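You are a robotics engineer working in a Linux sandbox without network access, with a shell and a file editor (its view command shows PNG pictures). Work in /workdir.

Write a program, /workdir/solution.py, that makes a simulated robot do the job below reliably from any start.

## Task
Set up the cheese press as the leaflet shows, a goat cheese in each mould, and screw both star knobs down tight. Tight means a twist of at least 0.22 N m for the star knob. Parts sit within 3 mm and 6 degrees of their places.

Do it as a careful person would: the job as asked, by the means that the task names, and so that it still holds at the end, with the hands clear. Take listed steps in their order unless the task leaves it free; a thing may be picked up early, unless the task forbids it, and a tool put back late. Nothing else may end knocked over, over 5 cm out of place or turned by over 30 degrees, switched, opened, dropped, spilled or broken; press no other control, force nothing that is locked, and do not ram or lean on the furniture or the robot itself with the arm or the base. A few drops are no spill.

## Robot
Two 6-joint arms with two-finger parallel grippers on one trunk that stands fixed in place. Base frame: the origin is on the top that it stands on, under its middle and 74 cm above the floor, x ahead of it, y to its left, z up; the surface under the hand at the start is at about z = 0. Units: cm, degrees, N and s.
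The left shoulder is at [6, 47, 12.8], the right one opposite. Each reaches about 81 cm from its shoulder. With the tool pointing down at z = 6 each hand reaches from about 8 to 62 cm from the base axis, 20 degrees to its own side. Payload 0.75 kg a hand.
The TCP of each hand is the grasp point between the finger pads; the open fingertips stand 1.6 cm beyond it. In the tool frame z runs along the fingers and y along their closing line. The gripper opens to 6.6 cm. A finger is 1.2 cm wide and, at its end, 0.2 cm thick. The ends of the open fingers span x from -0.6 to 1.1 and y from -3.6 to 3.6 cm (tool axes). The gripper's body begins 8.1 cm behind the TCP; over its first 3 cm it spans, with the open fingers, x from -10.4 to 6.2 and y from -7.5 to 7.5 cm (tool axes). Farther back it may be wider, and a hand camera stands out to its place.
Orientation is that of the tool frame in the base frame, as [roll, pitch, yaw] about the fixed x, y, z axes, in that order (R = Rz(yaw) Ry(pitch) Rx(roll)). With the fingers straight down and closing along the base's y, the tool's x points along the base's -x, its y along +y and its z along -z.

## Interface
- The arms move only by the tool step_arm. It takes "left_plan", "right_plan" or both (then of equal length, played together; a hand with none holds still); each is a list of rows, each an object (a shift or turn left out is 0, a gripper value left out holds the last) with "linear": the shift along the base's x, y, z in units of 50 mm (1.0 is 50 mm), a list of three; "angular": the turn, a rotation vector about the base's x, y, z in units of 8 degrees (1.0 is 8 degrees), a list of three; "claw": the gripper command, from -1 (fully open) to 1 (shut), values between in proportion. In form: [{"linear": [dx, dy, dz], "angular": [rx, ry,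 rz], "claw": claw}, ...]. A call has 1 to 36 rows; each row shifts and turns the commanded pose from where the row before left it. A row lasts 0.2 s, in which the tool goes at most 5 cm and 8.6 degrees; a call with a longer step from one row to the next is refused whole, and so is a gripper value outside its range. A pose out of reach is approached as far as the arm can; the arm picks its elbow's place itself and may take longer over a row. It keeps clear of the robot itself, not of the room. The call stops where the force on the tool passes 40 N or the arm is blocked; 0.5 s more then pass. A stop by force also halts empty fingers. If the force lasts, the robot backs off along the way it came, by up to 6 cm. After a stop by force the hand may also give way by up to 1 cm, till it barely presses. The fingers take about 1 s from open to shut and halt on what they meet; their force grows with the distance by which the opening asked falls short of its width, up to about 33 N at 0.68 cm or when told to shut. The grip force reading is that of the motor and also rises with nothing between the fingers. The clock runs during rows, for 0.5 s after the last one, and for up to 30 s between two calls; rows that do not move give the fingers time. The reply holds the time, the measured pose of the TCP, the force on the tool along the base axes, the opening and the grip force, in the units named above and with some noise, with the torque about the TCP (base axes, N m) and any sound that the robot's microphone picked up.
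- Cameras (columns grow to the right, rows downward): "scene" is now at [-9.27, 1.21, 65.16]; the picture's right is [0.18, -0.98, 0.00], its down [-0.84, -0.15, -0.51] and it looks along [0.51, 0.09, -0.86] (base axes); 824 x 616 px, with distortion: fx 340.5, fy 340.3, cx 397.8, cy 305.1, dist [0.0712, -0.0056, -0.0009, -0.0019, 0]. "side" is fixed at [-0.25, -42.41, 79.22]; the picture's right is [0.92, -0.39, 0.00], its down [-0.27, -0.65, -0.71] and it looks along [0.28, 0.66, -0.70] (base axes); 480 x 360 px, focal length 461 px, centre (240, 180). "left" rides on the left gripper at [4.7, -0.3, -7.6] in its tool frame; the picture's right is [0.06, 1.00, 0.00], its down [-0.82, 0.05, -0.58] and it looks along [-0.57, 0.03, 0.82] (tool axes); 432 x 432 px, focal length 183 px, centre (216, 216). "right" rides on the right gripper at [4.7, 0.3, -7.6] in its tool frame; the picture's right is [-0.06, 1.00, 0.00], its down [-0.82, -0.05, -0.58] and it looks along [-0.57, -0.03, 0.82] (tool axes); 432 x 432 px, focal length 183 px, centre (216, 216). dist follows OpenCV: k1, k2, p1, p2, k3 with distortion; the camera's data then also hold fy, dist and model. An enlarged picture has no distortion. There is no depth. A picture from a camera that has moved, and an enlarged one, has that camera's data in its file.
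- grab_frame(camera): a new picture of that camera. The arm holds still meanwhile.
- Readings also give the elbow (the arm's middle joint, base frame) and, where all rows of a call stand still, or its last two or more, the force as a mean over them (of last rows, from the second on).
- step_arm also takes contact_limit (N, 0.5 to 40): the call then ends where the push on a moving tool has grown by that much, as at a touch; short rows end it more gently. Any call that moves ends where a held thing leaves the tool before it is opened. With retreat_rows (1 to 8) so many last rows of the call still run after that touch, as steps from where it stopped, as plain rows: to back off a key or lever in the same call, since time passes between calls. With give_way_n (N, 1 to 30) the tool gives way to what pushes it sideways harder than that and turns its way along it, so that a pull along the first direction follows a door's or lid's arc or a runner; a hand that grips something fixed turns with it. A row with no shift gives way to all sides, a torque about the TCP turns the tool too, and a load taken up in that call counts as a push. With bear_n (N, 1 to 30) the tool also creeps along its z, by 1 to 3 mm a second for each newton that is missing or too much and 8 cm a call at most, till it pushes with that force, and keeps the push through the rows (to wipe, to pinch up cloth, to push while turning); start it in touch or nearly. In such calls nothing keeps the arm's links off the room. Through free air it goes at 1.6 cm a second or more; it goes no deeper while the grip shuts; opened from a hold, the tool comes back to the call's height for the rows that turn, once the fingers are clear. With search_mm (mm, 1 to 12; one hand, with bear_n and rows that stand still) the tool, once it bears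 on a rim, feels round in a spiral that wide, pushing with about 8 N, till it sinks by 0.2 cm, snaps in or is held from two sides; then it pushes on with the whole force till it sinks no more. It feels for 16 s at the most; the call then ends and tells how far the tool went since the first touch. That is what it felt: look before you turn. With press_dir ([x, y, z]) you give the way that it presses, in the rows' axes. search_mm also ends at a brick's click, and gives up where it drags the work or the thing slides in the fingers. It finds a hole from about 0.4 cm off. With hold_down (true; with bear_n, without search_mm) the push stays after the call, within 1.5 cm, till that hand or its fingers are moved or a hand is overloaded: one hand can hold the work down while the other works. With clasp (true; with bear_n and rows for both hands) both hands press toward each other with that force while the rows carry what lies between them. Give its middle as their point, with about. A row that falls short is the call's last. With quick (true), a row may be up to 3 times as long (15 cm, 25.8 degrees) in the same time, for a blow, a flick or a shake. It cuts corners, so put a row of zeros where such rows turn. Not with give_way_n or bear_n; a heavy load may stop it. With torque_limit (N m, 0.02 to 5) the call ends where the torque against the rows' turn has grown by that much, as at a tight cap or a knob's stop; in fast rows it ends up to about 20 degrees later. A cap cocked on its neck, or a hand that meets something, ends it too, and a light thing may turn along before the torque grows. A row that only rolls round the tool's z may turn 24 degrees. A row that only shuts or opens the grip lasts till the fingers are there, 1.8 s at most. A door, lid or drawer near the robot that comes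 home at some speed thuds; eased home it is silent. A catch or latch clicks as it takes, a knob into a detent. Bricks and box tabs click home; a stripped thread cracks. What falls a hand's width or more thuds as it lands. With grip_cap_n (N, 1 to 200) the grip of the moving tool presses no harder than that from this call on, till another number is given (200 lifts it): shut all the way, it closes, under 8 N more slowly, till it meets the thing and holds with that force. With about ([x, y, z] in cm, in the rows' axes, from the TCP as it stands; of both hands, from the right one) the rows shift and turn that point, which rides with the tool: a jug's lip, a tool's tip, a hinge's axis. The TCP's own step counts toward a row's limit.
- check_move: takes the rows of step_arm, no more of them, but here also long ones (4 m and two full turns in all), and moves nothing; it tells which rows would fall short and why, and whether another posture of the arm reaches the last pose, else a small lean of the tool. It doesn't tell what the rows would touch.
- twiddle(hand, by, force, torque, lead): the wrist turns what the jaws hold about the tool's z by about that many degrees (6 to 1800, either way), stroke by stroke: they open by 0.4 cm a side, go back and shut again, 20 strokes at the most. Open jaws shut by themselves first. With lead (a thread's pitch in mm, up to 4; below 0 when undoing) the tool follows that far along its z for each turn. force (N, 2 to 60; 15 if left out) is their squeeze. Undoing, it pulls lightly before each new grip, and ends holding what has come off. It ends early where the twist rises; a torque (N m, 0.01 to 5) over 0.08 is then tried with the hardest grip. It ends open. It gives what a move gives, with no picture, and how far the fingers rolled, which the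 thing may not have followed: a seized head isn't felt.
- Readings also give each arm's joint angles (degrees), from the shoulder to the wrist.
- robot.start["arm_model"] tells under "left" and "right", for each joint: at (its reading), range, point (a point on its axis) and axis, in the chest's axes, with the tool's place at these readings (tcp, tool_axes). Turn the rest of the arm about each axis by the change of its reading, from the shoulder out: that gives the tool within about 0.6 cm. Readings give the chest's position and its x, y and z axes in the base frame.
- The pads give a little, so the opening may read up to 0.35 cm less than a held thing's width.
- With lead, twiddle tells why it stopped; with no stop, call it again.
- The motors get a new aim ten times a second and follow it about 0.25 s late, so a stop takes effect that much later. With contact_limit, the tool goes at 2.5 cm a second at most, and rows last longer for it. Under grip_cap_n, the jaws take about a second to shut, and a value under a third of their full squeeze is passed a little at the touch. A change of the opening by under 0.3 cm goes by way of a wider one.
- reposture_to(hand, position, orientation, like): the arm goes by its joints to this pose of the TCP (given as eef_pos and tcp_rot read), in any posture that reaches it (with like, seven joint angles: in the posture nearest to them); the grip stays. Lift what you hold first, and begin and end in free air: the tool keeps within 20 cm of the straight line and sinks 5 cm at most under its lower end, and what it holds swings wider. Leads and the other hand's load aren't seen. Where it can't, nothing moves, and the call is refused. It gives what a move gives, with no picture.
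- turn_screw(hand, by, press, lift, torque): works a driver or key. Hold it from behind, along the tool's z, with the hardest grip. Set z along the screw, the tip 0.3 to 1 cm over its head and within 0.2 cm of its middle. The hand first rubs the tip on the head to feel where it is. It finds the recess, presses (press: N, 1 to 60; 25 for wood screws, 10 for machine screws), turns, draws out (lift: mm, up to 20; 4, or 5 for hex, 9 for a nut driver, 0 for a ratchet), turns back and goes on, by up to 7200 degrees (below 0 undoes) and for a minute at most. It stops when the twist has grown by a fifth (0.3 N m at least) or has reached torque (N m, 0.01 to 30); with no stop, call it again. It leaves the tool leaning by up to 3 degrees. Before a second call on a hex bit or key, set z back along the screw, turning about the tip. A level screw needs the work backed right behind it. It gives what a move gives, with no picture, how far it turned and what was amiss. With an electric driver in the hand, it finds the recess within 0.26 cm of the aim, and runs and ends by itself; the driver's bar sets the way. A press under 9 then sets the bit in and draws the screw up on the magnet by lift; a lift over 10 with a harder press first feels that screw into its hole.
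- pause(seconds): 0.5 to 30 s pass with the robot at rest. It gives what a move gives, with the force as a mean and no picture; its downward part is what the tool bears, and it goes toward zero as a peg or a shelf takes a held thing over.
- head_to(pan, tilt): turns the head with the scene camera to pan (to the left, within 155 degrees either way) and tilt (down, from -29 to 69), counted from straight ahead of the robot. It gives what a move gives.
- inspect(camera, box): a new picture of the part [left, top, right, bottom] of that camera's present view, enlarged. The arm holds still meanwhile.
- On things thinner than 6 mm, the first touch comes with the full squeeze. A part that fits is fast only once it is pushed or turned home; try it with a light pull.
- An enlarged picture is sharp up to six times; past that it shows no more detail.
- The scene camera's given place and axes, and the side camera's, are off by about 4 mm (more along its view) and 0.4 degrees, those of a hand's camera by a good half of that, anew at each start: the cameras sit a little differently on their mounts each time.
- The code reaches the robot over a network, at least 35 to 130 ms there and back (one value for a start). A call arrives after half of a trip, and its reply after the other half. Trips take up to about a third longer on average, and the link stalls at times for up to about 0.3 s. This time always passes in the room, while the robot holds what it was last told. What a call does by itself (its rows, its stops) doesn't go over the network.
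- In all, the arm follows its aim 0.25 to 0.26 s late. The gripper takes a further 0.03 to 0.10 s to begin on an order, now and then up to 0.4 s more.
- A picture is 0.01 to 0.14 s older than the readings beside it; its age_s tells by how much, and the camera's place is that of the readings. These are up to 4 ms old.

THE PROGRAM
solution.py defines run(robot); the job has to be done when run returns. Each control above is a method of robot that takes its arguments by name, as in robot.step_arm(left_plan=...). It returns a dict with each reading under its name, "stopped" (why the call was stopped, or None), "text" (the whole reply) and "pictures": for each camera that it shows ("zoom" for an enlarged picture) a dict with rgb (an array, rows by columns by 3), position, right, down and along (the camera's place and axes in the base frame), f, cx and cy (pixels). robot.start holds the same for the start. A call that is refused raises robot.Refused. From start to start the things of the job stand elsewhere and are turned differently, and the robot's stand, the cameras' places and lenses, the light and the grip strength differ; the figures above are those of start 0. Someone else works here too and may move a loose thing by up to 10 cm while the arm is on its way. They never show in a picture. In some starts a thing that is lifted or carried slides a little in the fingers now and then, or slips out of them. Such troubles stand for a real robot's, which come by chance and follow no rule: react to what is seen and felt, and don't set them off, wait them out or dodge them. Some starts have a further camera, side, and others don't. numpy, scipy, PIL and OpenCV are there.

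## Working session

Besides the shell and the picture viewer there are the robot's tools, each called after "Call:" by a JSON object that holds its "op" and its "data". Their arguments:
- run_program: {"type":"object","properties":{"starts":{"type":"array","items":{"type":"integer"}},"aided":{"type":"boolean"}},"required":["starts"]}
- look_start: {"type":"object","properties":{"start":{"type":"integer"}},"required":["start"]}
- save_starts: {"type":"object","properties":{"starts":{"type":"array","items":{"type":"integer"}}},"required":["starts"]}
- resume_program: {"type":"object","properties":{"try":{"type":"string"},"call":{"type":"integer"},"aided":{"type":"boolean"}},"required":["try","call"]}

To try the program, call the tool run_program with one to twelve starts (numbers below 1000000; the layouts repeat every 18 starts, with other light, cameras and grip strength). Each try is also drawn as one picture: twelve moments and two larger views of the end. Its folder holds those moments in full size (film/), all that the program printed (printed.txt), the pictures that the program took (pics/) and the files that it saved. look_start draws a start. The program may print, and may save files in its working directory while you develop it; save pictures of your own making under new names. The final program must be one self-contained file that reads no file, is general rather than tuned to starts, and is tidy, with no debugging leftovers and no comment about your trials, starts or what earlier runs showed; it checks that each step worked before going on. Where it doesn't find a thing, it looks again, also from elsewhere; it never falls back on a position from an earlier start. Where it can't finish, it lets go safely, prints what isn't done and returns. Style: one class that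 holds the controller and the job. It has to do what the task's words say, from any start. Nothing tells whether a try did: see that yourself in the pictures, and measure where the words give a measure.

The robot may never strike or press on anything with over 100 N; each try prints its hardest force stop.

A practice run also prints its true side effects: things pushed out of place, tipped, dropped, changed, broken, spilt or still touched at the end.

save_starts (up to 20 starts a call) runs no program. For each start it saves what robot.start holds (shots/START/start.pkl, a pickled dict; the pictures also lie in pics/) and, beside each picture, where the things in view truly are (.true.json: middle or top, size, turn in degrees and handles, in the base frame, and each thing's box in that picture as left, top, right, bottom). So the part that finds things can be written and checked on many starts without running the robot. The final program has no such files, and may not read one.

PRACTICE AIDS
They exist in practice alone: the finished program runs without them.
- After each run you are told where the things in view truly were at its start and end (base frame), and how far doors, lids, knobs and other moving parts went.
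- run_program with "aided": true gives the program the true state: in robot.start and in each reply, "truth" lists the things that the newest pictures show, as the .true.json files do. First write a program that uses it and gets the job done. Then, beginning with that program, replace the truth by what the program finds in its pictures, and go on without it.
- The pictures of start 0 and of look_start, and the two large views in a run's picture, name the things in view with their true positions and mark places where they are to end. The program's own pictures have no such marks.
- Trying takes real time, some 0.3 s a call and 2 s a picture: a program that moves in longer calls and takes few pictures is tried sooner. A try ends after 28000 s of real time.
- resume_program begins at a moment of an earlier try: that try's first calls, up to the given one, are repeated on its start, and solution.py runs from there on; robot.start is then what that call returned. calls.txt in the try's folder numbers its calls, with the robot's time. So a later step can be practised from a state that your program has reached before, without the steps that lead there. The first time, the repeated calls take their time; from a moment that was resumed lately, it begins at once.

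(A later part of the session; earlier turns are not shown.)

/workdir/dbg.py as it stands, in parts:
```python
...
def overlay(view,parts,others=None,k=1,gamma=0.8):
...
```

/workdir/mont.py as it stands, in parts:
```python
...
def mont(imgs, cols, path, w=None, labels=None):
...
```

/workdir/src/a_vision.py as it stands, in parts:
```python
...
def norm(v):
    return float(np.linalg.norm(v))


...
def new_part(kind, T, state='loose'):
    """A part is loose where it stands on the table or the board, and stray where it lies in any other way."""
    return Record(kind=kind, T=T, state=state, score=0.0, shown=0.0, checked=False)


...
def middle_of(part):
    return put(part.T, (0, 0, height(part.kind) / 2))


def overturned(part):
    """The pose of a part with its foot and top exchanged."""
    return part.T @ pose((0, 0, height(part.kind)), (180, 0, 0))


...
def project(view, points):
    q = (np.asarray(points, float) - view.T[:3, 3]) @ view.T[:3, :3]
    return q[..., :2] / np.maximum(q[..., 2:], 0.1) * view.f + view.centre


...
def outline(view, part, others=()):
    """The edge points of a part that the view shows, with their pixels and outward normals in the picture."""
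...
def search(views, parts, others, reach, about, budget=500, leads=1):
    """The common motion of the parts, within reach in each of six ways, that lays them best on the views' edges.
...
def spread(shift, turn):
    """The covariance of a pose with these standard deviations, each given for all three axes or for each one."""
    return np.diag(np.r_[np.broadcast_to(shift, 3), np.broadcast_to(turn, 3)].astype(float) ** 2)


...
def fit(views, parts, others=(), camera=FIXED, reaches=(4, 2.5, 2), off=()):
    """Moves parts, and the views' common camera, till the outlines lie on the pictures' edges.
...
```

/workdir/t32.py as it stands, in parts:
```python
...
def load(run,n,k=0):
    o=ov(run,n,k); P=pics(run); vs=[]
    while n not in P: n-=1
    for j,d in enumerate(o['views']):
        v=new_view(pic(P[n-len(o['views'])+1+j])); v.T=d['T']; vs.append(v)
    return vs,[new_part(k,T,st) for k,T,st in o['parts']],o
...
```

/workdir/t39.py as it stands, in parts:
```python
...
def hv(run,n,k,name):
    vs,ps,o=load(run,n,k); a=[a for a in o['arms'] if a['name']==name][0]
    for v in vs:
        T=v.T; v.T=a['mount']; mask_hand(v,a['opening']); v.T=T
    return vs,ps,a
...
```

Call:
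{"op": "run_program", "data": {"starts": [83,84,85,86,87,88,89,90,91,92,93,94]}}

```text
start 83: the program ran to its end; ended at 434 s after 350 calls; force stops 0; side effects: none; picture: runs/025_start83/film.png
truly, at the start (base frame, cm): press base middle [19.4, 4.1, 9.4], turned -96.0 degrees; drain plate middle [34.5, -4.1, 1.5], turned -91.0 degrees; cheese mould middle [12.8, 25.0, 2.8], turned -87.0 degrees; goat cheese middle [20.0, 36.0, 3.1], turned -92.0 degrees; follower middle [18.6, 47.3, 2.0], turned -121.0 degrees; cheese mould middle [28.8, 25.1, 2.8], turned -83.0 degrees; goat cheese middle [28.0, 35.7, 3.1], turned -92.0 degrees; follower middle [30.1, 47.8, 2.0], turned -91.0 degrees; cheese mould middle [36.8, 24.9, 2.8], turned -106.0 degrees; goat cheese middle [36.0, 35.5, 3.1], turned -92.0 degrees; follower middle [45.4, 39.7, 2.0], turned -77.0 degrees; press bar middle [47.0, 4.5, 0.8], turned -90.0 degrees; spring collar middle [27.9, -22.7, 0.4], turned -98.0 degrees; spring collar middle [42.0, 2.9, 0.4], turned -93.0 degrees; spring middle [36.2, 15.0, 1.8], turned -99.0 degrees; spring collar middle [42.0, -2.1, 0.4], turned -74.0 degrees
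truly, at the end (base frame, cm): press base middle [19.4, 4.1, 9.4], turned -96.0 degrees; drain plate middle [19.4, 4.1, 3.9], turned -96.0 degrees; cheese mould middle [19.4, 4.1, 5.6], turned -78.0 degrees; goat cheese middle [19.2, 4.1, 5.1], turned -112.0 degrees; follower middle [18.6, 47.3, 2.0], turned -121.0 degrees; cheese mould middle [18.8, -2.5, 5.6], turned 128.0 degrees; goat cheese middle [18.7, -2.6, 5.1], turned -143.0 degrees; follower middle [30.1, 47.8, 2.0], turned -91.0 degrees; cheese mould middle [20.0, 10.7, 5.6], turned -141.0 degrees; goat cheese middle [36.0, 35.5, 3.1], turned -92.0 degrees; follower middle [45.4, 39.7, 2.0], turned -77.0 degrees; press bar middle [47.0, 4.5, 0.8], turned -90.0 degrees; spring collar middle [27.9, -22.7, 0.4], turned -98.0 degrees; spring collar middle [42.0, 2.9, 0.4], turned -93.0 degrees; spring middle [36.2, 15.0, 1.8], turned -99.0 degrees; spring collar middle [42.0, -2.1, 0.4], turned -74.0 degrees

start 84: the program ran to its end; ended at 444 s after 247 calls; force stops 0; side effects: none; picture: runs/025_start84/film.png
truly, at the start (base frame, cm): press base middle [21.7, 2.9, 9.4], turned -94.0 degrees; drain plate middle [34.2, -0.4, 1.5], turned -88.0 degrees; cheese mould middle [6.1, 15.6, 2.8], turned -127.0 degrees; goat cheese middle [24.9, 35.5, 3.1], turned -91.0 degrees; follower middle [19.9, 49.3, 2.0], turned -98.0 degrees; cheese mould middle [29.1, 24.9, 2.8], turned -76.0 degrees; goat cheese middle [32.9, 35.3, 3.1], turned -91.0 degrees; follower middle [27.4, 44.7, 2.0], turned -71.0 degrees; cheese mould middle [37.7, 26.4, 2.8], turned -83.0 degrees; goat cheese middle [40.9, 35.2, 3.1], turned -91.0 degrees; follower middle [41.4, 46.8, 2.0], turned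 -115.0 degrees; press bar middle [45.9, 3.8, 0.8], turned -90.0 degrees; spring collar middle [37.7, -14.7, 0.4], turned -81.0 degrees; spring collar middle [40.8, 3.8, 0.4], turned -90.0 degrees; spring middle [40.8, 13.7, 1.8], turned -91.0 degrees; spring collar middle [40.7, -1.2, 0.4], turned -92.0 degrees
truly, at the end (base frame, cm): press base middle [21.7, 2.9, 9.4], turned -94.0 degrees; drain plate middle [21.7, 2.9, 3.9], turned -94.0 degrees; cheese mould middle [10.3, -21.5, 2.6], turned 1.0 degrees; goat cheese middle [24.9, 35.5, 3.1], turned -91.0 degrees; follower middle [19.9, 49.3, 2.0], turned -98.0 degrees; cheese mould middle [29.1, 24.9, 2.8], turned -76.0 degrees; goat cheese middle [32.9, 35.3, 3.1], turned -91.0 degrees; follower middle [27.4, 44.7, 2.0], turned -71.0 degrees; cheese mould middle [37.7, 26.4, 2.8], turned -83.0 degrees; goat cheese middle [40.9, 35.2, 3.1], turned -91.0 degrees; follower middle [41.4, 46.8, 2.0], turned -115.0 degrees; press bar middle [45.9, 3.8, 0.8], turned -90.0 degrees; spring collar middle [37.7, -14.7, 0.4], turned -81.0 degrees; spring collar middle [40.8, 3.8, 0.4], turned -90.0 degrees; spring middle [40.8, 13.7, 1.8], turned -91.0 degrees; spring collar middle [40.7, -1.2, 0.4], turned -92.0 degrees

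start 85: the program ran to its end; ended at 411 s after 414 calls; force stops 0; side effects: none; picture: runs/025_start85/film.png
truly, at the start (base frame, cm): press base middle [17.8, 5.7, 9.4], turned -94.0 degrees; drain plate middle [31.1, -4.6, 1.5], turned -84.0 degrees; cheese mould middle [14.5, 27.6, 2.8], turned -93.0 degrees; goat cheese middle [21.7, 36.6, 3.1], turned -91.0 degrees; follower middle [19.1, 49.1, 2.0], turned -125.0 degrees; cheese mould middle [23.7, 26.4, 2.8], turned -92.0 degrees; goat cheese middle [29.7, 36.4, 3.1], turned -91.0 degrees; follower middle [30.0, 46.7, 2.0], turned -87.0 degrees; cheese mould middle [35.6, 25.2, 2.8], turned -92.0 degrees; goat cheese middle [37.7, 36.2, 3.1], turned -91.0 degrees; follower middle [38.9, 46.2, 2.0], turned -74.0 degrees; press bar middle [47.0, 4.5, 0.8], turned -90.0 degrees; spring collar middle [41.4, -11.9, 0.4], turned -93.0 degrees; spring collar middle [39.6, 1.5, 0.4], turned -97.0 degrees; spring middle [31.1, 11.7, 1.8], turned -114.0 degrees; spring collar middle [41.6, -3.9, 0.4], turned -83.0 degrees
truly, at the end (base frame, cm): press base middle [17.8, 5.7, 9.4], turned -94.0 degrees; drain plate middle [17.8, 5.8, 3.9], turned -94.0 degrees; cheese mould middle [18.4, 12.4, 5.6], turned -127.0 degrees; goat cheese middle [17.4, -0.8, 5.1], turned -139.0 degrees; follower middle [19.1, 49.1, 2.0], turned -125.0 degrees; cheese mould middle [17.8, 5.7, 5.6], turned -78.0 degrees; goat cheese middle [18.5, 12.4, 5.1], turned -123.0 degrees; follower middle [17.5, -0.7, 9.0], turned -152.0 degrees; cheese mould middle [17.4, -0.8, 5.6], turned -111.0 degrees; goat cheese middle [17.7, 5.6, 5.1], turned -151.0 degrees; follower middle [38.9, 46.2, 2.0], turned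 -74.0 degrees; press bar middle [47.0, 4.5, 0.8], turned -90.0 degrees; spring collar middle [41.4, -11.9, 0.4], turned -93.0 degrees; spring collar middle [39.6, 1.5, 0.4], turned -97.0 degrees; spring middle [31.1, 11.7, 1.8], turned -114.0 degrees; spring collar middle [41.6, -3.9, 0.4], turned -83.0 degrees

start 86: the program ran to its end; ended at 434 s after 390 calls; force stops 0; side effects: none; picture: runs/025_start86/film.png
truly, at the start (base frame, cm): press base middle [21.9, 1.3, 9.4], turned -87.0 degrees; drain plate middle [33.6, -1.4, 1.5], turned -86.0 degrees; cheese mould middle [10.9, 25.5, 2.8], turned -115.0 degrees; goat cheese middle [15.0, 36.4, 3.1], turned -90.0 degrees; follower middle [20.6, 49.2, 2.0], turned -66.0 degrees; cheese mould middle [20.2, 22.4, 2.8], turned -98.0 degrees; goat cheese middle [23.0, 36.3, 3.1], turned -90.0 degrees; follower middle [28.9, 46.9, 2.0], turned -120.0 degrees; cheese mould middle [35.1, 25.5, 2.8], turned -86.0 degrees; goat cheese middle [31.0, 36.3, 3.1], turned -90.0 degrees; follower middle [42.8, 47.6, 2.0], turned -121.0 degrees; press bar middle [46.3, 4.0, 0.8], turned -87.0 degrees; spring collar middle [31.6, -19.2, 0.4], turned -119.0 degrees; spring collar middle [40.7, 1.2, 0.4], turned -87.0 degrees; spring middle [38.9, 14.8, 1.8], turned -86.0 degrees; spring collar middle [40.7, -6.3, 0.4], turned -84.0 degrees
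truly, at the end (base frame, cm): press base middle [21.9, 1.3, 9.4], turned -87.0 degrees; drain plate middle [21.9, 1.3, 3.9], turned -87.0 degrees; cheese mould middle [22.2, -5.2, 5.6], turned -80.0 degrees; goat cheese middle [16.5, 25.6, 1.9], turned 34.0 degrees; follower middle [20.6, 49.2, 2.0], turned -66.0 degrees; cheese mould middle [21.5, 7.9, 5.6], turned -42.0 degrees; goat cheese middle [21.9, 1.3, 5.1], turned -143.0 degrees; follower middle [28.9, 46.9, 2.0], turned -120.0 degrees; cheese mould middle [22.0, 1.3, 5.6], turned -102.0 degrees; goat cheese middle [22.0, -5.2, 5.1], turned -150.0 degrees; follower middle [42.8, 47.6, 2.0], turned -121.0 degrees; press bar middle [46.3, 4.0, 0.8], turned -87.0 degrees; spring collar middle [31.6, -19.2, 0.4], turned -119.0 degrees; spring collar middle [40.7, 1.2, 0.4], turned -87.0 degrees; spring middle [38.9, 14.8, 1.8], turned -86.0 degrees; spring collar middle [40.7, -6.3, 0.4], turned -84.0 degrees

start 87: the program ran to its end; ended at 432 s after 411 calls; force stops 0; side effects: none; picture: runs/025_start87/film.png
truly, at the start (base frame, cm): press base middle [20.2, 5.6, 9.4], turned -82.0 degrees; drain plate middle [34.1, -1.0, 1.5], turned -93.0 degrees; cheese mould middle [20.7, 27.0, 2.8], turned -86.0 degrees; goat cheese middle [17.2, 35.9, 3.1], turned -90.0 degrees; follower middle [21.6, 50.0, 2.0], turned -77.0 degrees; cheese mould middle [28.2, 27.3, 2.8], turned -95.0 degrees; goat cheese middle [25.2, 36.0, 3.1], turned -90.0 degrees; follower middle [29.9, 45.3, 2.0], turned -106.0 degrees; cheese mould middle [38.6, 25.8, 2.8], turned -93.0 degrees; goat cheese middle [33.2, 36.0, 3.1], turned -90.0 degrees; follower middle [37.1, 49.3, 2.0], turned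 -70.0 degrees; press bar middle [45.7, 4.3, 0.8], turned -90.0 degrees; spring collar middle [35.2, -16.9, 0.4], turned -91.0 degrees; spring collar middle [40.9, 2.5, 0.4], turned -90.0 degrees; spring middle [41.0, 13.7, 1.8], turned -99.0 degrees; spring collar middle [40.9, -3.4, 0.4], turned -93.0 degrees
truly, at the end (base frame, cm): press base middle [20.2, 5.6, 9.4], turned -82.0 degrees; drain plate middle [20.3, 5.7, 3.9], turned -82.0 degrees; cheese mould middle [20.4, 5.8, 5.6], turned -77.0 degrees; goat cheese middle [20.5, 5.9, 5.1], turned -110.0 degrees; follower middle [21.6, 50.0, 2.0], turned -77.0 degrees; cheese mould middle [21.2, -0.8, 5.6], turned -122.0 degrees; goat cheese middle [19.5, 12.4, 5.1], turned -109.0 degrees; follower middle [29.9, 45.3, 2.0], turned -106.0 degrees; cheese mould middle [19.5, 12.3, 5.6], turned -115.0 degrees; goat cheese middle [21.3, -0.7, 5.1], turned -146.0 degrees; follower middle [19.6, 12.3, 9.0], turned -123.0 degrees; press bar middle [45.7, 4.3, 0.8], turned -90.0 degrees; spring collar middle [35.2, -16.9, 0.4], turned -91.0 degrees; spring collar middle [40.9, 2.5, 0.4], turned -90.0 degrees; spring middle [41.0, 13.7, 1.8], turned -99.0 degrees; spring collar middle [40.9, -3.4, 0.4], turned -93.0 degrees

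start 88: the program ran to its end; ended at 438 s after 431 calls; force stops 0; side effects: none; picture: runs/025_start88/film.png
truly, at the start (base frame, cm): press base middle [21.7, 3.9, 9.4], turned -98.0 degrees; drain plate middle [38.7, 2.5, 1.5], turned -86.0 degrees; cheese mould middle [21.0, 26.9, 2.8], turned -69.0 degrees; goat cheese middle [25.5, 36.0, 3.1], turned -90.0 degrees; follower middle [21.4, 46.6, 2.0], turned -94.0 degrees; cheese mould middle [33.9, 26.3, 2.8], turned -85.0 degrees; goat cheese middle [33.5, 36.0, 3.1], turned -90.0 degrees; follower middle [30.3, 46.1, 2.0], turned -88.0 degrees; cheese mould middle [44.3, 25.8, 2.8], turned -120.0 degrees; goat cheese middle [41.5, 36.0, 3.1], turned -90.0 degrees; follower middle [51.7, 33.4, 2.0], turned -81.0 degrees; press bar middle [52.0, 4.5, 0.8], turned -90.0 degrees; spring collar middle [38.5, -21.1, 0.4], turned -74.0 degrees; spring collar middle [46.0, 3.4, 0.4], turned -104.0 degrees; spring middle [45.1, 13.3, 1.8], turned -86.0 degrees; spring collar middle [36.5, -13.4, 0.4], turned -101.0 degrees
truly, at the end (base frame, cm): press base middle [21.7, 3.9, 9.4], turned -98.0 degrees; drain plate middle [21.8, 3.8, 3.9], turned -98.0 degrees; cheese mould middle [21.9, 3.7, 5.6], turned -91.0 degrees; goat cheese middle [21.0, -2.5, 5.1], turned -127.0 degrees; follower middle [21.9, 3.6, 9.0], turned -163.0 degrees; cheese mould middle [21.0, -2.7, 5.6], turned -110.0 degrees; goat cheese middle [22.7, 10.2, 5.1], turned -147.0 degrees; follower middle [30.3, 46.1, 2.0], turned -88.0 degrees; cheese mould middle [22.7, 10.3, 5.6], turned -88.0 degrees; goat cheese middle [21.9, 3.6, 5.1], turned -149.0 degrees; follower middle [20.9, -2.6, 9.0], turned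 -141.0 degrees; press bar middle [52.0, 4.5, 0.8], turned -90.0 degrees; spring collar middle [38.5, -21.1, 0.4], turned -74.0 degrees; spring collar middle [46.0, 3.4, 0.4], turned -104.0 degrees; spring middle [45.1, 13.3, 1.8], turned -86.0 degrees; spring collar middle [36.5, -13.4, 0.4], turned -101.0 degrees

start 89: the program ran to its end; ended at 285 s after 257 calls; force stops 0; side effects: none; picture: runs/025_start89/film.png
truly, at the start (base frame, cm): press base middle [22.6, 0.8, 9.4], turned -91.0 degrees; drain plate middle [34.0, -1.6, 1.5], turned -88.0 degrees; cheese mould middle [21.2, 21.8, 2.8], turned -90.0 degrees; goat cheese middle [21.4, 35.6, 3.1], turned -88.0 degrees; follower middle [20.4, 49.4, 2.0], turned -114.0 degrees; cheese mould middle [28.5, 26.2, 2.8], turned -82.0 degrees; goat cheese middle [29.4, 35.9, 3.1], turned -88.0 degrees; follower middle [27.6, 47.5, 2.0], turned -88.0 degrees; cheese mould middle [41.1, 25.1, 2.8], turned -83.0 degrees; goat cheese middle [37.4, 36.3, 3.1], turned -88.0 degrees; follower middle [34.4, 50.6, 2.0], turned -86.0 degrees; press bar middle [47.0, 4.5, 0.8], turned -90.0 degrees; spring collar middle [33.5, -18.4, 0.4], turned -109.0 degrees; spring collar middle [41.2, 3.6, 0.4], turned -80.0 degrees; spring middle [30.9, 20.2, 1.8], turned -60.0 degrees; spring collar middle [41.8, -1.1, 0.4], turned -91.0 degrees
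truly, at the end (base frame, cm): press base middle [22.8, 0.6, 9.4], turned -92.0 degrees; drain plate middle [34.0, -1.6, 1.5], turned -88.0 degrees; cheese mould middle [21.2, 21.8, 2.8], turned -90.0 degrees; goat cheese middle [21.4, 35.6, 3.1], turned -88.0 degrees; follower middle [20.4, 49.4, 2.0], turned -114.0 degrees; cheese mould middle [28.5, 26.2, 2.8], turned -82.0 degrees; goat cheese middle [29.4, 35.9, 3.1], turned -88.0 degrees; follower middle [27.6, 47.5, 2.0], turned -88.0 degrees; cheese mould middle [41.1, 25.1, 2.8], turned -83.0 degrees; goat cheese middle [37.4, 36.3, 3.1], turned -88.0 degrees; follower middle [34.4, 50.6, 2.0], turned -86.0 degrees; press bar middle [47.0, 4.5, 0.8], turned -90.0 degrees; spring collar middle [33.5, -18.4, 0.4], turned -109.0 degrees; spring collar middle [41.2, 3.6, 0.4], turned -80.0 degrees; spring middle [30.9, 20.2, 1.8], turned -60.0 degrees; spring collar middle [41.8, -1.1, 0.4], turned -91.0 degrees

start 90: the program ran to its end; ended at 371 s after 278 calls; force stops 0; side effects: none; picture: runs/025_start90/film.png
truly, at the start (base frame, cm): press base middle [19.7, 5.5, 9.4], turned -80.0 degrees; drain plate middle [34.2, -1.7, 1.5], turned -90.0 degrees; cheese mould middle [10.8, 29.2, 2.8], turned -74.0 degrees; goat cheese middle [22.7, 36.7, 3.1], turned -92.0 degrees; follower middle [20.2, 46.2, 2.0], turned -99.0 degrees; cheese mould middle [28.9, 26.7, 2.8], turned -84.0 degrees; goat cheese middle [30.7, 36.4, 3.1], turned -92.0 degrees; follower middle [27.7, 45.9, 2.0], turned -78.0 degrees; cheese mould middle [36.3, 24.9, 2.8], turned -91.0 degrees; goat cheese middle [38.7, 36.2, 3.1], turned -92.0 degrees; follower middle [38.7, 47.2, 2.0], turned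 -85.0 degrees; press bar middle [46.3, 4.5, 0.8], turned -92.0 degrees; spring collar middle [38.2, -16.7, 0.4], turned -108.0 degrees; spring collar middle [40.7, 4.0, 0.4], turned -96.0 degrees; spring middle [37.2, 16.7, 1.8], turned -79.0 degrees; spring collar middle [40.9, -1.1, 0.4], turned -99.0 degrees
truly, at the end (base frame, cm): press base middle [19.8, 5.5, 9.4], turned -80.0 degrees; drain plate middle [34.2, -1.7, 1.5], turned -90.0 degrees; cheese mould middle [10.8, 29.2, 2.8], turned -74.0 degrees; goat cheese middle [22.7, 36.7, 3.1], turned -92.0 degrees; follower middle [20.2, 46.2, 2.0], turned -99.0 degrees; cheese mould middle [28.9, 26.7, 2.8], turned -84.0 degrees; goat cheese middle [30.7, 36.4, 3.1], turned -92.0 degrees; follower middle [27.7, 45.9, 2.0], turned -78.0 degrees; cheese mould middle [36.3, 24.9, 2.8], turned -91.0 degrees; goat cheese middle [38.7, 36.2, 3.1], turned -92.0 degrees; follower middle [38.7, 47.2, 2.0], turned -85.0 degrees; press bar middle [46.3, 4.5, 0.8], turned -92.0 degrees; spring collar middle [38.2, -16.7, 0.4], turned -108.0 degrees; spring collar middle [40.7, 4.0, 0.4], turned -96.0 degrees; spring middle [37.2, 16.7, 1.8], turned -79.0 degrees; spring collar middle [40.9, -1.1, 0.4], turned -99.0 degrees

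start 91: the program ran to its end; ended at 276 s after 226 calls; force stops 0; side effects: none; picture: runs/025_start91/film.png
truly, at the start (base frame, cm): press base middle [20.8, 1.6, 9.4], turned -95.0 degrees; drain plate middle [33.8, -5.1, 1.5], turned -86.0 degrees; cheese mould middle [17.3, 22.6, 2.8], turned -89.0 degrees; goat cheese middle [19.7, 36.2, 3.1], turned -90.0 degrees; follower middle [21.6, 49.6, 2.0], turned -101.0 degrees; cheese mould middle [25.3, 26.8, 2.8], turned -93.0 degrees; goat cheese middle [27.7, 36.2, 3.1], turned -90.0 degrees; follower middle [29.0, 45.4, 2.0], turned -72.0 degrees; cheese mould middle [32.9, 26.3, 2.8], turned -111.0 degrees; goat cheese middle [35.7, 36.1, 3.1], turned -90.0 degrees; follower middle [40.9, 45.9, 2.0], turned -103.0 degrees; press bar middle [46.3, 4.1, 0.8], turned -92.0 degrees; spring collar middle [40.5, -10.1, 0.4], turned -92.0 degrees; spring collar middle [40.9, 3.0, 0.4], turned -84.0 degrees; spring middle [35.2, 17.3, 1.8], turned -68.0 degrees; spring collar middle [40.7, -2.9, 0.4], turned -85.0 degrees
truly, at the end (base frame, cm): press base middle [21.0, 1.6, 9.4], turned -95.0 degrees; drain plate middle [33.8, -5.1, 1.5], turned -86.0 degrees; cheese mould middle [19.0, 23.2, 2.8], turned -89.0 degrees; goat cheese middle [19.7, 36.2, 3.1], turned -90.0 degrees; follower middle [21.6, 49.6, 2.0], turned -101.0 degrees; cheese mould middle [25.3, 26.8, 2.8], turned -93.0 degrees; goat cheese middle [27.7, 36.2, 3.1], turned -90.0 degrees; follower middle [29.0, 45.4, 2.0], turned -72.0 degrees; cheese mould middle [32.9, 26.3, 2.8], turned -111.0 degrees; goat cheese middle [35.7, 36.1, 3.1], turned -90.0 degrees; follower middle [40.9, 45.9, 2.0], turned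 -103.0 degrees; press bar middle [46.3, 4.1, 0.8], turned -92.0 degrees; spring collar middle [40.5, -10.1, 0.4], turned -92.0 degrees; spring collar middle [40.9, 3.0, 0.4], turned -84.0 degrees; spring middle [35.2, 17.3, 1.8], turned -68.0 degrees; spring collar middle [40.7, -2.9, 0.4], turned -85.0 degrees

start 92: the program ran to its end; ended at 503 s after 252 calls; force stops 0; side effects: none; picture: runs/025_start92/film.png
truly, at the start (base frame, cm): press base middle [17.2, 5.8, 9.4], turned -80.0 degrees; drain plate middle [33.3, -4.4, 1.5], turned -85.0 degrees; cheese mould middle [15.6, 30.3, 2.8], turned -112.0 degrees; goat cheese middle [26.9, 35.2, 3.1], turned -87.0 degrees; follower middle [20.3, 46.5, 2.0], turned -92.0 degrees; cheese mould middle [28.0, 26.6, 2.8], turned -90.0 degrees; goat cheese middle [34.9, 35.7, 3.1], turned -87.0 degrees; follower middle [30.2, 47.5, 2.0], turned -96.0 degrees; cheese mould middle [37.6, 26.1, 2.8], turned -86.0 degrees; goat cheese middle [42.9, 36.1, 3.1], turned -87.0 degrees; follower middle [37.4, 47.7, 2.0], turned -67.0 degrees; press bar middle [46.2, 5.4, 0.8], turned -89.0 degrees; spring collar middle [40.8, -9.3, 0.4], turned -109.0 degrees; spring collar middle [40.7, 3.2, 0.4], turned -69.0 degrees; spring middle [37.9, 14.8, 1.8], turned -103.0 degrees; spring collar middle [40.9, -3.5, 0.4], turned -90.0 degrees
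truly, at the end (base frame, cm): press base middle [17.2, 5.8, 9.4], turned -80.0 degrees; drain plate middle [33.3, -4.4, 1.5], turned -85.0 degrees; cheese mould middle [15.6, 30.3, 2.8], turned -112.0 degrees; goat cheese middle [26.9, 35.2, 3.1], turned -87.0 degrees; follower middle [20.3, 46.5, 2.0], turned -92.0 degrees; cheese mould middle [28.0, 26.6, 2.8], turned -90.0 degrees; goat cheese middle [34.9, 35.7, 3.1], turned -87.0 degrees; follower middle [30.2, 47.5, 2.0], turned -96.0 degrees; cheese mould middle [37.6, 26.1, 2.8], turned -86.0 degrees; goat cheese middle [42.9, 36.1, 3.1], turned -87.0 degrees; follower middle [37.4, 47.7, 2.0], turned -67.0 degrees; press bar middle [46.2, 5.4, 0.8], turned -89.0 degrees; spring collar middle [40.8, -9.3, 0.4], turned -109.0 degrees; spring collar middle [40.7, 3.2, 0.4], turned -69.0 degrees; spring middle [22.6, -6.0, 4.2], turned -144.0 degrees; spring collar middle [40.9, -3.5, 0.4], turned -90.0 degrees

start 93: the program ran to its end; ended at 401 s after 244 calls; force stops 0; side effects: none; picture: runs/025_start93/film.png
truly, at the start (base frame, cm): press base middle [17.5, 4.7, 9.4], turned -108.0 degrees; drain plate middle [33.5, 0.4, 1.5], turned -87.0 degrees; cheese mould middle [18.3, 26.1, 2.8], turned -88.0 degrees; goat cheese middle [20.5, 36.0, 3.1], turned -90.0 degrees; follower middle [20.0, 45.3, 2.0], turned -52.0 degrees; cheese mould middle [26.3, 27.0, 2.8], turned -85.0 degrees; goat cheese middle [28.5, 36.0, 3.1], turned -90.0 degrees; follower middle [30.0, 47.2, 2.0], turned -87.0 degrees; cheese mould middle [36.3, 26.1, 2.8], turned -96.0 degrees; goat cheese middle [36.5, 36.0, 3.1], turned -90.0 degrees; follower middle [39.5, 49.0, 2.0], turned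 -112.0 degrees; press bar middle [46.8, 1.9, 0.8], turned -90.0 degrees; spring collar middle [37.3, -15.2, 0.4], turned -95.0 degrees; spring collar middle [41.4, 3.4, 0.4], turned -99.0 degrees; spring middle [40.3, 15.4, 1.8], turned -86.0 degrees; spring collar middle [41.1, -2.6, 0.4], turned -104.0 degrees
truly, at the end (base frame, cm): press base middle [17.3, 4.5, 9.4], turned -108.0 degrees; drain plate middle [33.5, 0.4, 1.5], turned -87.0 degrees; cheese mould middle [18.3, 26.1, 2.8], turned -88.0 degrees; goat cheese middle [20.5, 36.0, 3.1], turned -90.0 degrees; follower middle [20.0, 45.3, 2.0], turned -52.0 degrees; cheese mould middle [26.3, 27.0, 2.8], turned -85.0 degrees; goat cheese middle [28.5, 36.0, 3.1], turned -90.0 degrees; follower middle [30.0, 47.2, 2.0], turned -87.0 degrees; cheese mould middle [36.3, 26.1, 2.8], turned -96.0 degrees; goat cheese middle [36.5, 36.0, 3.1], turned -90.0 degrees; follower middle [39.5, 49.0, 2.0], turned -112.0 degrees; press bar middle [46.8, 1.9, 0.8], turned -90.0 degrees; spring collar middle [13.2, -8.3, 3.4], turned -60.0 degrees; spring collar middle [27.1, 22.9, 1.3], turned 19.0 degrees; spring middle [40.3, 15.4, 1.8], turned -86.0 degrees; spring collar middle [41.1, -2.6, 0.4], turned -104.0 degrees

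start 94: the program ran to its end; ended at 459 s after 432 calls; force stops 0; side effects: none; picture: runs/025_start94/film.png
truly, at the start (base frame, cm): press base middle [17.6, 2.6, 9.4], turned -87.0 degrees; drain plate middle [30.7, -5.6, 1.5], turned -88.0 degrees; cheese mould middle [17.7, 23.4, 2.8], turned -83.0 degrees; goat cheese middle [18.0, 35.8, 3.1], turned -91.0 degrees; follower middle [20.8, 48.4, 2.0], turned -82.0 degrees; cheese mould middle [28.9, 26.3, 2.8], turned -83.0 degrees; goat cheese middle [26.0, 35.7, 3.1], turned -91.0 degrees; follower middle [28.6, 44.8, 2.0], turned -118.0 degrees; cheese mould middle [36.5, 26.6, 2.8], turned -90.0 degrees; goat cheese middle [34.0, 35.5, 3.1], turned -91.0 degrees; follower middle [40.2, 45.2, 2.0], turned -82.0 degrees; press bar middle [46.7, 4.1, 0.8], turned -89.0 degrees; spring collar middle [38.7, -12.9, 0.4], turned -113.0 degrees; spring collar middle [39.4, 1.4, 0.4], turned -110.0 degrees; spring middle [37.2, 17.8, 1.8], turned -102.0 degrees; spring collar middle [41.2, -6.3, 0.4], turned -98.0 degrees
truly, at the end (base frame, cm): press base middle [17.6, 2.6, 9.4], turned -87.0 degrees; drain plate middle [17.6, 2.6, 3.9], turned -87.0 degrees; cheese mould middle [17.3, 9.3, 5.6], turned -7.0 degrees; goat cheese middle [17.8, -3.9, 5.1], turned -118.0 degrees; follower middle [17.7, 2.7, 9.0], turned -154.0 degrees; cheese mould middle [17.7, 2.7, 5.6], turned -96.0 degrees; goat cheese middle [17.2, 9.3, 5.1], turned 168.0 degrees; follower middle [28.6, 44.8, 2.0], turned -118.0 degrees; cheese mould middle [17.9, -3.9, 5.6], turned -102.0 degrees; goat cheese middle [17.6, 2.8, 5.1], turned -152.0 degrees; follower middle [17.9, -4.0, 9.0], turned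 -151.0 degrees; press bar middle [46.7, 4.1, 0.8], turned -89.0 degrees; spring collar middle [38.7, -12.9, 0.4], turned -113.0 degrees; spring collar middle [39.4, 1.4, 0.4], turned -110.0 degrees; spring middle [37.2, 17.8, 1.8], turned -102.0 degrees; spring collar middle [41.2, -6.3, 0.4], turned -98.0 degrees
```

```bash
cd /workdir; for s in 83 84 85 86 87 88; do echo "=== $s"; grep -E "MISHAP|stray|DROP|Trace|Error|END|gone|lay aside|examine .* False|plan .*\] +\[" runs/025_start$s/log.txt | grep -v survey | cut -c1-170 | head -40; done
```

```text
=== 83
  74   86 DROP mould [25.63  3.37  6.02]
  76   90 MISHAP the mould has slipped out of the fingers
  87  101    stray mould 0.77 [33.52  2.64  2.33] [-0.99  0.1  -0.02]
  91  129    stray mould 0.95 [33.4   2.59  2.53] [-1.    0.09 -0.02]
  96  139 plan mould stray right cost 10.9 [36.18  2.36] yaw -99 [-0.85  0.   -0.53] [32.5 -8. ]
 100  152 MISHAP the mould lies the other way round
 106  165 plan mould stray left cost 12.8 [30.58  2.81] yaw -98 [ 0.85  0.   -0.53] [  5.5 -14. ]
 150  225   examine mould False free 0.69 dz -0.14 tilt 0.2 seated 0.69 [-0.07  0.05]
END 350 433.5
=== 84
  81   90 DROP mould [15.75  8.31  6.18]
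  83   94 MISHAP the mould has slipped out of the fingers
  94  106    stray mould 0.77 [7.44 9.19 2.52] [ 1.   -0.07 -0.04]
  98  134    stray mould 0.84 [7.26 9.11 2.67] [ 1.   -0.08 -0.01]
 103  143 plan mould stray left cost 10.4 [4.42 9.35] yaw 175 [ 0.85  0.   -0.53] [32.5 -0.5]
 141  180   examine mould False free 0.19 dz 0.00 tilt 0.0 seated 0.01 [0.08 0.03]
 141  180 MISHAP the mould is not where it was expected
 151  191    stray mould 0.65 [30.05  0.72  4.61] [ 0.95  0.02 -0.32]
 155  216    stray mould 0.65 [31.39  0.73  2.74] [ 0. -0. -1.]
 160  229 plan mould stray right cost 12.7 [31.34  0.78] yaw -167 [-0.59  0.    0.81] [ 10.  -18.5]
 197  285   examine mould False free 0.19 dz 0.00 tilt 0.0 seated 0.09 [ 0.04 -0.02]
 197  285 MISHAP the mould is not where it was expected
 207  296    stray mould 0.42 [14.42  2.62  2.74] [ 0.2  -0.03 -0.98]
 211  319    stray mould 0.59 [15.6  -1.42  2.5 ] [-0.08  0.09 -0.99]
 215  329 MISHAP the mould is not where it was expected
 225  339    stray mould 0.43 [13.31  2.58  2.65] [-0.07 -1.   -0.03]
 229  361    stray mould 0.51 [15.68 -1.46  2.54] [-0.08  0.09 -0.99]
 233  379    stray mould 0.4 [ 22.91 -12.65   3.21] [ 0.11 -0.86 -0.5 ]
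 236  389    stray mould 0.38 [30.44 13.13  2.77] [-0. -1.  0.]
 242  405    stray mould 0.78 [ 10.16 -21.42   2.35] [ 0.    1.   -0.02]
END 247 443.8
=== 85
  91   99 MISHAP the left arm is at the end of its reach
  93  104 lay aside mould [50.5 43. ] ['0.0', '0.0', '0.0', '0.0', '0.0', '0.0', '0.0', '0.0', '0.0', '0.0']
 114  121   examine mould False free 0.91 dz -0.15 tilt 0.3 seated 0.90 [0.03 0.01]
END 414 410.6
=== 86
 126  132 DROP mould [24.44 -3.74  9.05]
 150  153 MISHAP the mould does not sit in its place
 156  167 plan mould stray left cost 0.0 [22.06  0.7 ] yaw -70 [ 0.  0. -1.] 
 251  263 MISHAP the cheese has slipped out of the fingers
 343  359 MISHAP the cheese is not where it was
 348  368    gone cheese [14.57 36.15  1.12] 0.18
 353  368    stray cheese 0.95 [17.84 35.69  2.46] [ 0. -0.  1.]
 357  386    stray cheese 0.95 [17.55 35.25  3.01] [ 0.01 -0.    1.  ]
 361  393   examine cheese False free 0.97 dz -0.01 tilt 0.6 seated 0.97 [0.   0.01]
 378  410 MISHAP the cheese has slipped out of the fingers
 389  421    stray cheese 0.73 [16.12 25.38  1.9 ] [0.02 0.02 1.  ]
END 390 434.3
=== 87
  65   79 MISHAP the left camera does not show the fingers and the parts clearly
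 137  154 DROP mould [24.46 11.13 10.15]
 139  158 MISHAP the mould has slipped out of the fingers
 150  170    stray mould 0.87 [27.77 11.49  2.79] [-0.01 -0.    1.  ]
END 411 431.8
=== 88
  10   10    gone knob [51.64 23.83  0.  ] 0.39
  15   10    stray knob 0.45 [51.86 23.61  1.92] [-1.   -0.04  0.03]
  82   94 DROP mould [33.17  2.15 12.14]
  84   99 MISHAP the mould has slipped out of the fingers
  95  112    stray knob 0.58 [51.58 24.1   1.27] [-0.62 -0.5   0.6 ]
END 431 438.3
```

```bash
cd /workdir && for s in 89 90 91 92 93 94; do echo "=== $s"; grep -E "MISHAP|stray|DROP|Trace|Error|END|gone|lay aside|examine .* False|plan " runs/025_start$s/log.txt | grep -v survey | cut -c1-170 | head -44; done
```

```text
=== 89
  13   18 plan knob loose left cost 3.4 [46.68 32.22] yaw -35 [ 0.17  0.   -0.98] [11.5 -9.5]
  36   41 MISHAP no way is free for the left arm
  38   51 lay aside knob [49. 43.] ['0.0', '0.1', '0.0', '3.4', '0.0', '0.0', '0.0', '0.0', '0.0', '0.0']
  56   64   examine knob False free 0.76 dz -0.11 tilt 1.4 seated 0.74 [ 0.01 -0.01]
  62   70 plan knob loose left cost 3.0 [48.95 42.85] yaw -1 [ 0.17  0.   -0.98] [11.5 -9.5]
 102  108   examine knob False free 0.87 dz -0.36 tilt 1.2 seated 0.92 [-0.14  0.19]
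 105  110 plan knob loose right cost 0.0 [11.44 -9.36] yaw 65 [ 0.  0. -1.] 
 179  195 plan knob loose left cost 3.0 [33.01 13.59] yaw -20 [ 0.  0. -1.] 
END 257 285.0
=== 90
  13   15 plan knob loose left cost 3.1 [32.62 14.55] yaw -32 [ 0.17  0.   -0.98] [11.5 -9.5]
  33   39 DROP knob [23.13 -1.68  7.23]
  35   42 MISHAP the knob has slipped out of the fingers
  46   54    stray knob 0.68 [22.78 -1.36  3.64] [ 0.07 -0.2   0.98]
  50   74    stray knob 0.89 [22.86 -1.43  3.53] [-0.06 -0.05  1.  ]
  54   80   examine knob False free 0.83 dz 2.41 tilt 0.4 seated 0.00 [0. 0.]
  57   82 plan knob stray right cost 2.5 [22.84 -1.47] yaw 131 [ 0.  0. -1.] 
 124  160 plan knob loose left cost 0.3 [45.19 26.67] yaw -82 [ 0.  0. -1.] 
 147  196 DROP knob [22.91 18.07 19.62]
 149  200 MISHAP the knob has slipped out of the fingers
 160  211    stray knob 0.78 [23.68 18.55  3.48] [-0.74 -0.49  0.46]
 164  230    stray knob 0.97 [23.09 17.83  3.46] [-0.11  0.29  0.95]
 168  237   examine knob False free 0.91 dz 2.36 tilt 10.6 seated 0.55 [0.57 0.02]
 171  240 MISHAP no knob can be brought to its place
 180  261    stray knob 0.96 [23.11 17.97  3.36] [-0.14  0.11  0.98]
 184  267   examine knob False free 0.90 dz 2.34 tilt 8.2 seated 0.20 [-0.04  0.09]
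 187  270 plan knob stray left cost 20.3 [23.2  17.91] yaw 98 [ 0.34  0.   -0.94] [8.5 8.5]
 217  308   examine knob False free 0.92 dz 0.11 tilt 0.9 seated 0.88 [ 0.05 -0.01]
 220  309 plan knob loose left cost 0.0 [8.55 8.54] yaw -60 [ 0.  0. -1.] 
END 278 371.1
=== 91
  13   15 plan knob loose left cost 4.9 [44.36 29.6 ] yaw -36 [ 0.34  0.   -0.94] [  7. -14.]
  36   48 DROP knob [11.89 21.72 13.3 ]
  38   51 MISHAP the knob has slipped out of the fingers
  45   70    gone mould [17.04 22.68  0.  ] 0.22
  48   72 plan knob loose left cost 4.7 [31.63 12.26] yaw 14 [ 0.17  0.   -0.98] [ 10. -11.]
  87  111   examine knob False free 0.83 dz -0.03 tilt 1.1 seated 0.87 [-0.03  0.03]
  90  113 plan knob loose right cost 0.6 [ 10.13 -11.19] yaw 180 [ 0.  0. -1.] 
 162  193 plan knob loose left cost 0.2 [13.95 23.09] yaw 3 [ 0.  0. -1.] 
END 226 275.5
=== 92
  13   18 plan spring loose left cost 4.1 [37.61 14.55] yaw -45 [ 0.34  0.   -0.94] [  8.5 -12.5]
  35   45 DROP spring [22.09 -6.12 19.86]
  37   50 MISHAP the spring has slipped out of the fingers
  48   61    stray spring 0.89 [22.45 -6.2   3.83] [-0.8   0.21  0.57]
  56   82    stray spring 0.52 [22.33 -6.1   4.29] [-0.43 -0.19  0.88]
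  59   90    stray spring 0.72 [22.34 -6.1   3.84] [-0.26 -0.37  0.89]
  63   98   examine spring False free 0.48 dz 2.45 tilt 21.3 seated 0.56 [-0.1   0.09]
  66  100 plan spring loose left cost 4.1 [30.67 10.41] yaw -60 [ 0.34  0.   -0.94] [  8.5 -12.5]
 106  144   examine spring False free 0.95 dz -0.06 tilt 0.3 seated 0.94 [-0.03  0.03]
 109  146 plan spring loose right cost 1.3 [  8.45 -12.58] yaw 90 [ 0.  0. -1.] 
 128  177 DROP spring [17.81 -7.18 21.45]
 130  182 MISHAP the spring has slipped out of the fingers
 136  192    gone spring [23.07 -5.32  0.  ] 0.2
 141  192    stray spring 0.92 [ 22.6  -16.38   0.85] [ 0.71 -0.7  -0.01]
 141  192    stray spring 0.89 [22.45 -6.2   3.83] [-0.8   0.21  0.57]
 145  215    stray spring 0.66 [ 22.6  -16.5    0.71] [ 0.71 -0.7  -0.03]
 148  224    stray spring 0
 151  232    stray spring 0.69 [22.3  -6.15  4.23] [-0.32 -0.33  0.89]
 159  248 MISHAP the spring is not where it was expected
 169  257    stray spring 0.69 [22.46 -6.2   3.79] [-0.8   0.2   0.57]
 173  273    stray spring 0.33 [22.19 -6.16  4.08] [-0.01 -0.02  1.  ]
 176  281    stray spring 0.42 [22.37 -6.13  3.79] [-0.31 -0.31  0.9 ]
 180  298    stray spring 0.67 [22.54 -7.13  3.44] [-0.32  0.95 -0.02]
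 187  309 plan spring stray right cost 17.0 [21.86 -8.67] yaw 82 [ 0.77  0.   -0.64] [28.  11.5]
 188  332 MISHAP no way is free for the right arm
 191  338    gone spring [21.86 -8.67  3.07] 0.38
 196  338    stray spring 0.59 [22.52 -6.23  3.68] [-0.8   0.21  0.57]
 200  353    stray spring 0.3 [22.2  -6.13  4.08] [-0.01 -0.02  1.  ]
 203  359    stray spring 0.4 [22.27 -6.13  4.2 ] [-0.25 -0.37  0.89]
 207  375    stray spring 0.54 [22.56 -7.29  3.29] [ 0.32 -0.95  0.03]
 213  384    stray spring 0.5 [22.26 -6.15  4.06] [-0.   -0.01  1.  ]
 216  404    stray spring 0.4 [22.26 -6.08  4.25] [-0.02  0.01  1.  ]
 220  419    stray spring 0.01 [43.77 24.91  2.17] [-0.51 -0.51  0.69]
 223  426    stray spring 0.0 [20.2  36.76  0.87] [-1.   -0.05 -0.01]
 226  434    stray spring 0.53 [23.9  -8.85  3.61] [-0.53  0.71  0.46]
 230  451    stray spring 0.48 [22.85 -5.46  3.43] [0.6  0.79 0.13]
 234  465    stray spring 0
 237  473    stray spring 0
 241  484    stray spring 0
 241  484 MISHAP a spring is not to be found
 251  493    stray spring 0.49 [22.42 -6.2   3.86] [-0.79  0.21  0.57]
END 252 503.1
=== 93
  10   10    gone knob [46.53 24.47  0.  ] 0.36
  15   10    stray knob 0.56 [46.11 24.41  1.46] [-0.11 -0.31  0.94]
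  18   26 plan collar loose right cost 0.2 [ 37.66 -14.19] yaw 60 [ 0.  0. -1.] 
  39   49 DROP collar [27.39 -8.1  11.7 ]
  41   53 MISHAP the collar has slipped out of the fingers
  47   64    gone knob [46.23 24.76  0.42] 0.51
  52   64    stray knob 0.6 [46.48 24.63  1.46] [-0.65 -0.48  0.59]
  55   75 plan collar loose right cost 0.2 [27.53 -8.08] yaw 30 [ 0.  0. -1.] 
 115  123 plan collar loose left cost 0.9 [41.8   4.31] yaw -30 [ 0.17  0.   -0.98] 
 123  142 MISHAP the collar is not where it was
 128  152    gone collar [41.8   4.31  0.  ] 0.0
 131  154 plan collar loose left cost 1.2 [41.55  7.3 ] yaw -75 [ 0.17  0.   -0.98] 
 148  176 DROP collar [24.09 16.09 20.55]
 150  181 MISHAP the collar has slipped out of the fingers
 161  191    stray collar 0.64 [13.81 -7.52  3.38] [-0.27 -0.21  0.94]
 165  208    stray collar 0.82 [13.78 -7.61  3.2 ] [-0.28 -0.22  0.94]
 172  216 MISHAP no collar can be brought to its place
 181  252    stray collar 0.79 [13.78 -7.6   3.19] [ 0.27 -0.34  0.9 ]
 188  259 plan collar stray right cost 18.7 [13.69 -7.36] yaw -49 [-0.37  0.   -0.93] [ 23.5 -15.5]
 194  285 MISHAP the collar is not where it was
 203  305    stray collar 0.81 [13.65 -7.51  2.97] [ 0.25 -0.34  0.91]
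 210  312 MISHAP no collar can be brought to its place
 215  336    gone collar [13.57 -7.33  2.78] 0.51
 220  336    stray collar 0.69 [13.66 -7.51  3.38] [0.06 0.33 0.94]
 227  354 plan collar loose left cost 0.2 [-7.81 60.7 ] yaw 135 [ 0.  0. -1.] 
 232  375 MISHAP the collar is not where it was
 238  390    gone knob [47.2  25.16  0.81] 0.53
 243  390    stray knob 0.56 [46.53 24.37  1.44] [-0.77 -0.01  0.63]
END 244 401.1
=== 94
  11   18 plan plate loose right cost 0.4 [31.36 -5.9 ] yaw 91 [ 0.  0. -1.] 
  65   70 plan mould loose left cost 0.6 [37.38 26.25] yaw -30 [ 0.17  0.   -0.98] 
 113  123 plan mould loose left cost 0.0 [29.82 26.03] yaw -45 [ 0.  0. -1.] 
 151  161 plan mould loose left cost 0.2 [18.57 23.31] yaw -135 [ 0.  0. -1.] 
 189  200 plan cheese loose left cost 0.8 [26.99 35.49] yaw -30 [ 0.17  0.   -0.98] 
 204  221 DROP cheese [27.52  6.66 11.44]
 206  227 MISHAP the cheese has slipped out of the fingers
 213  241 plan cheese loose left cost 0.8 [19.03 35.63] yaw -45 [ 0.17  0.   -0.98] 
 261  288 plan cheese loose left cost 0.0 [35.02 35.24] yaw -15 [ 0.  0. -1.] 
 303  329 plan cheese loose left cost 0.4 [27.47  6.55] yaw 15 [ 0.  0. -1.] 
 347  368 plan follower loose left cost 0.8 [41.2  44.81] yaw 0 [ 0.17  0.   -0.98] 
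 390  414 plan follower loose left cost 0.0 [21.81 48.21] yaw 0 [ 0.  0. -1.] 
END 432 459.0
```

```bash
cd /workdir && cat > t42.py <<'E'
from bench import *
ims=[];lab=[]
def views_at(run,n,k):
    L=[l for l in open(f'runs/{run}/log.txt') if l.split() and l.split()[0]==str(n)]
    m=[x for x in (re.search(r'(?:look|NOLOOK) (left|right)',l) for l in L) if x]
    if m: vs,ps,a=hv(run,n,k,m[0][1])
    else: vs,ps,o=load(run,n,k)
    return vs,ps
if __name__=='__main__':
  for run,lo,hi,true in (('025_start83',80,125,(33.4,2.6,2.6)),('025_start84',90,120,(7.3,9.1,2.6)),('025_start84',145,175,(31.4,.7,2.8)),('025_start84',238,250,(10.2,-21.5,2.6))):
    for f in sorted(glob.glob(f'runs/{run}/ov/*.pkl')):
        n,k=map(int,os.path.basename(f)[:-4].split('_'))
        if not lo<=n<=hi: continue
        try: vs,ps=views_at(run,n,k)
        except Exception as e: continue
        if abs(vs[0].T[:3,3]).max()<9: continue
        ms=[p for p in ps if p.kind=='mould' and norm(middle_of(p)-true)<2]
        if not ms: continue
        p=ms[0]
        v=max(vs,key=lambda v:len(outline(v,p).P)+v.f/1e4); u,w=project(v,middle_of(p)).astype(int)+300; r=int(5*v.f/norm(v.T[:3,3]-middle_of(p)))
        sight=v.T[:3,3]-middle_of(p); T=p.T if sight@p.T[:3,2]>0 else overturned(p)
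        mouth=new_part('mouth',T); fit(vs,[(mouth,spread(.03,0))],[],reaches=(2,))
        for im in (overlay(v,[mouth],[]),overlay(v,[],[])):
            im=np.pad(im,((300,300),(300,300),(0,0)))
            ims.append(im[max(w-r,0):w+r,max(u-r,0):u+r]); lab.append('%s:%d %.2f %d %.2f'%(run[-2:],n,mouth.score,mouth.shown,(sight@T[:3,2]-2.8)/norm(sight)))
  mont(ims,8,'pics/a.png',labels=lab,w=216)
E
OMP_NUM_THREADS=1 python3 t42.py
```

```text
(no output)
```

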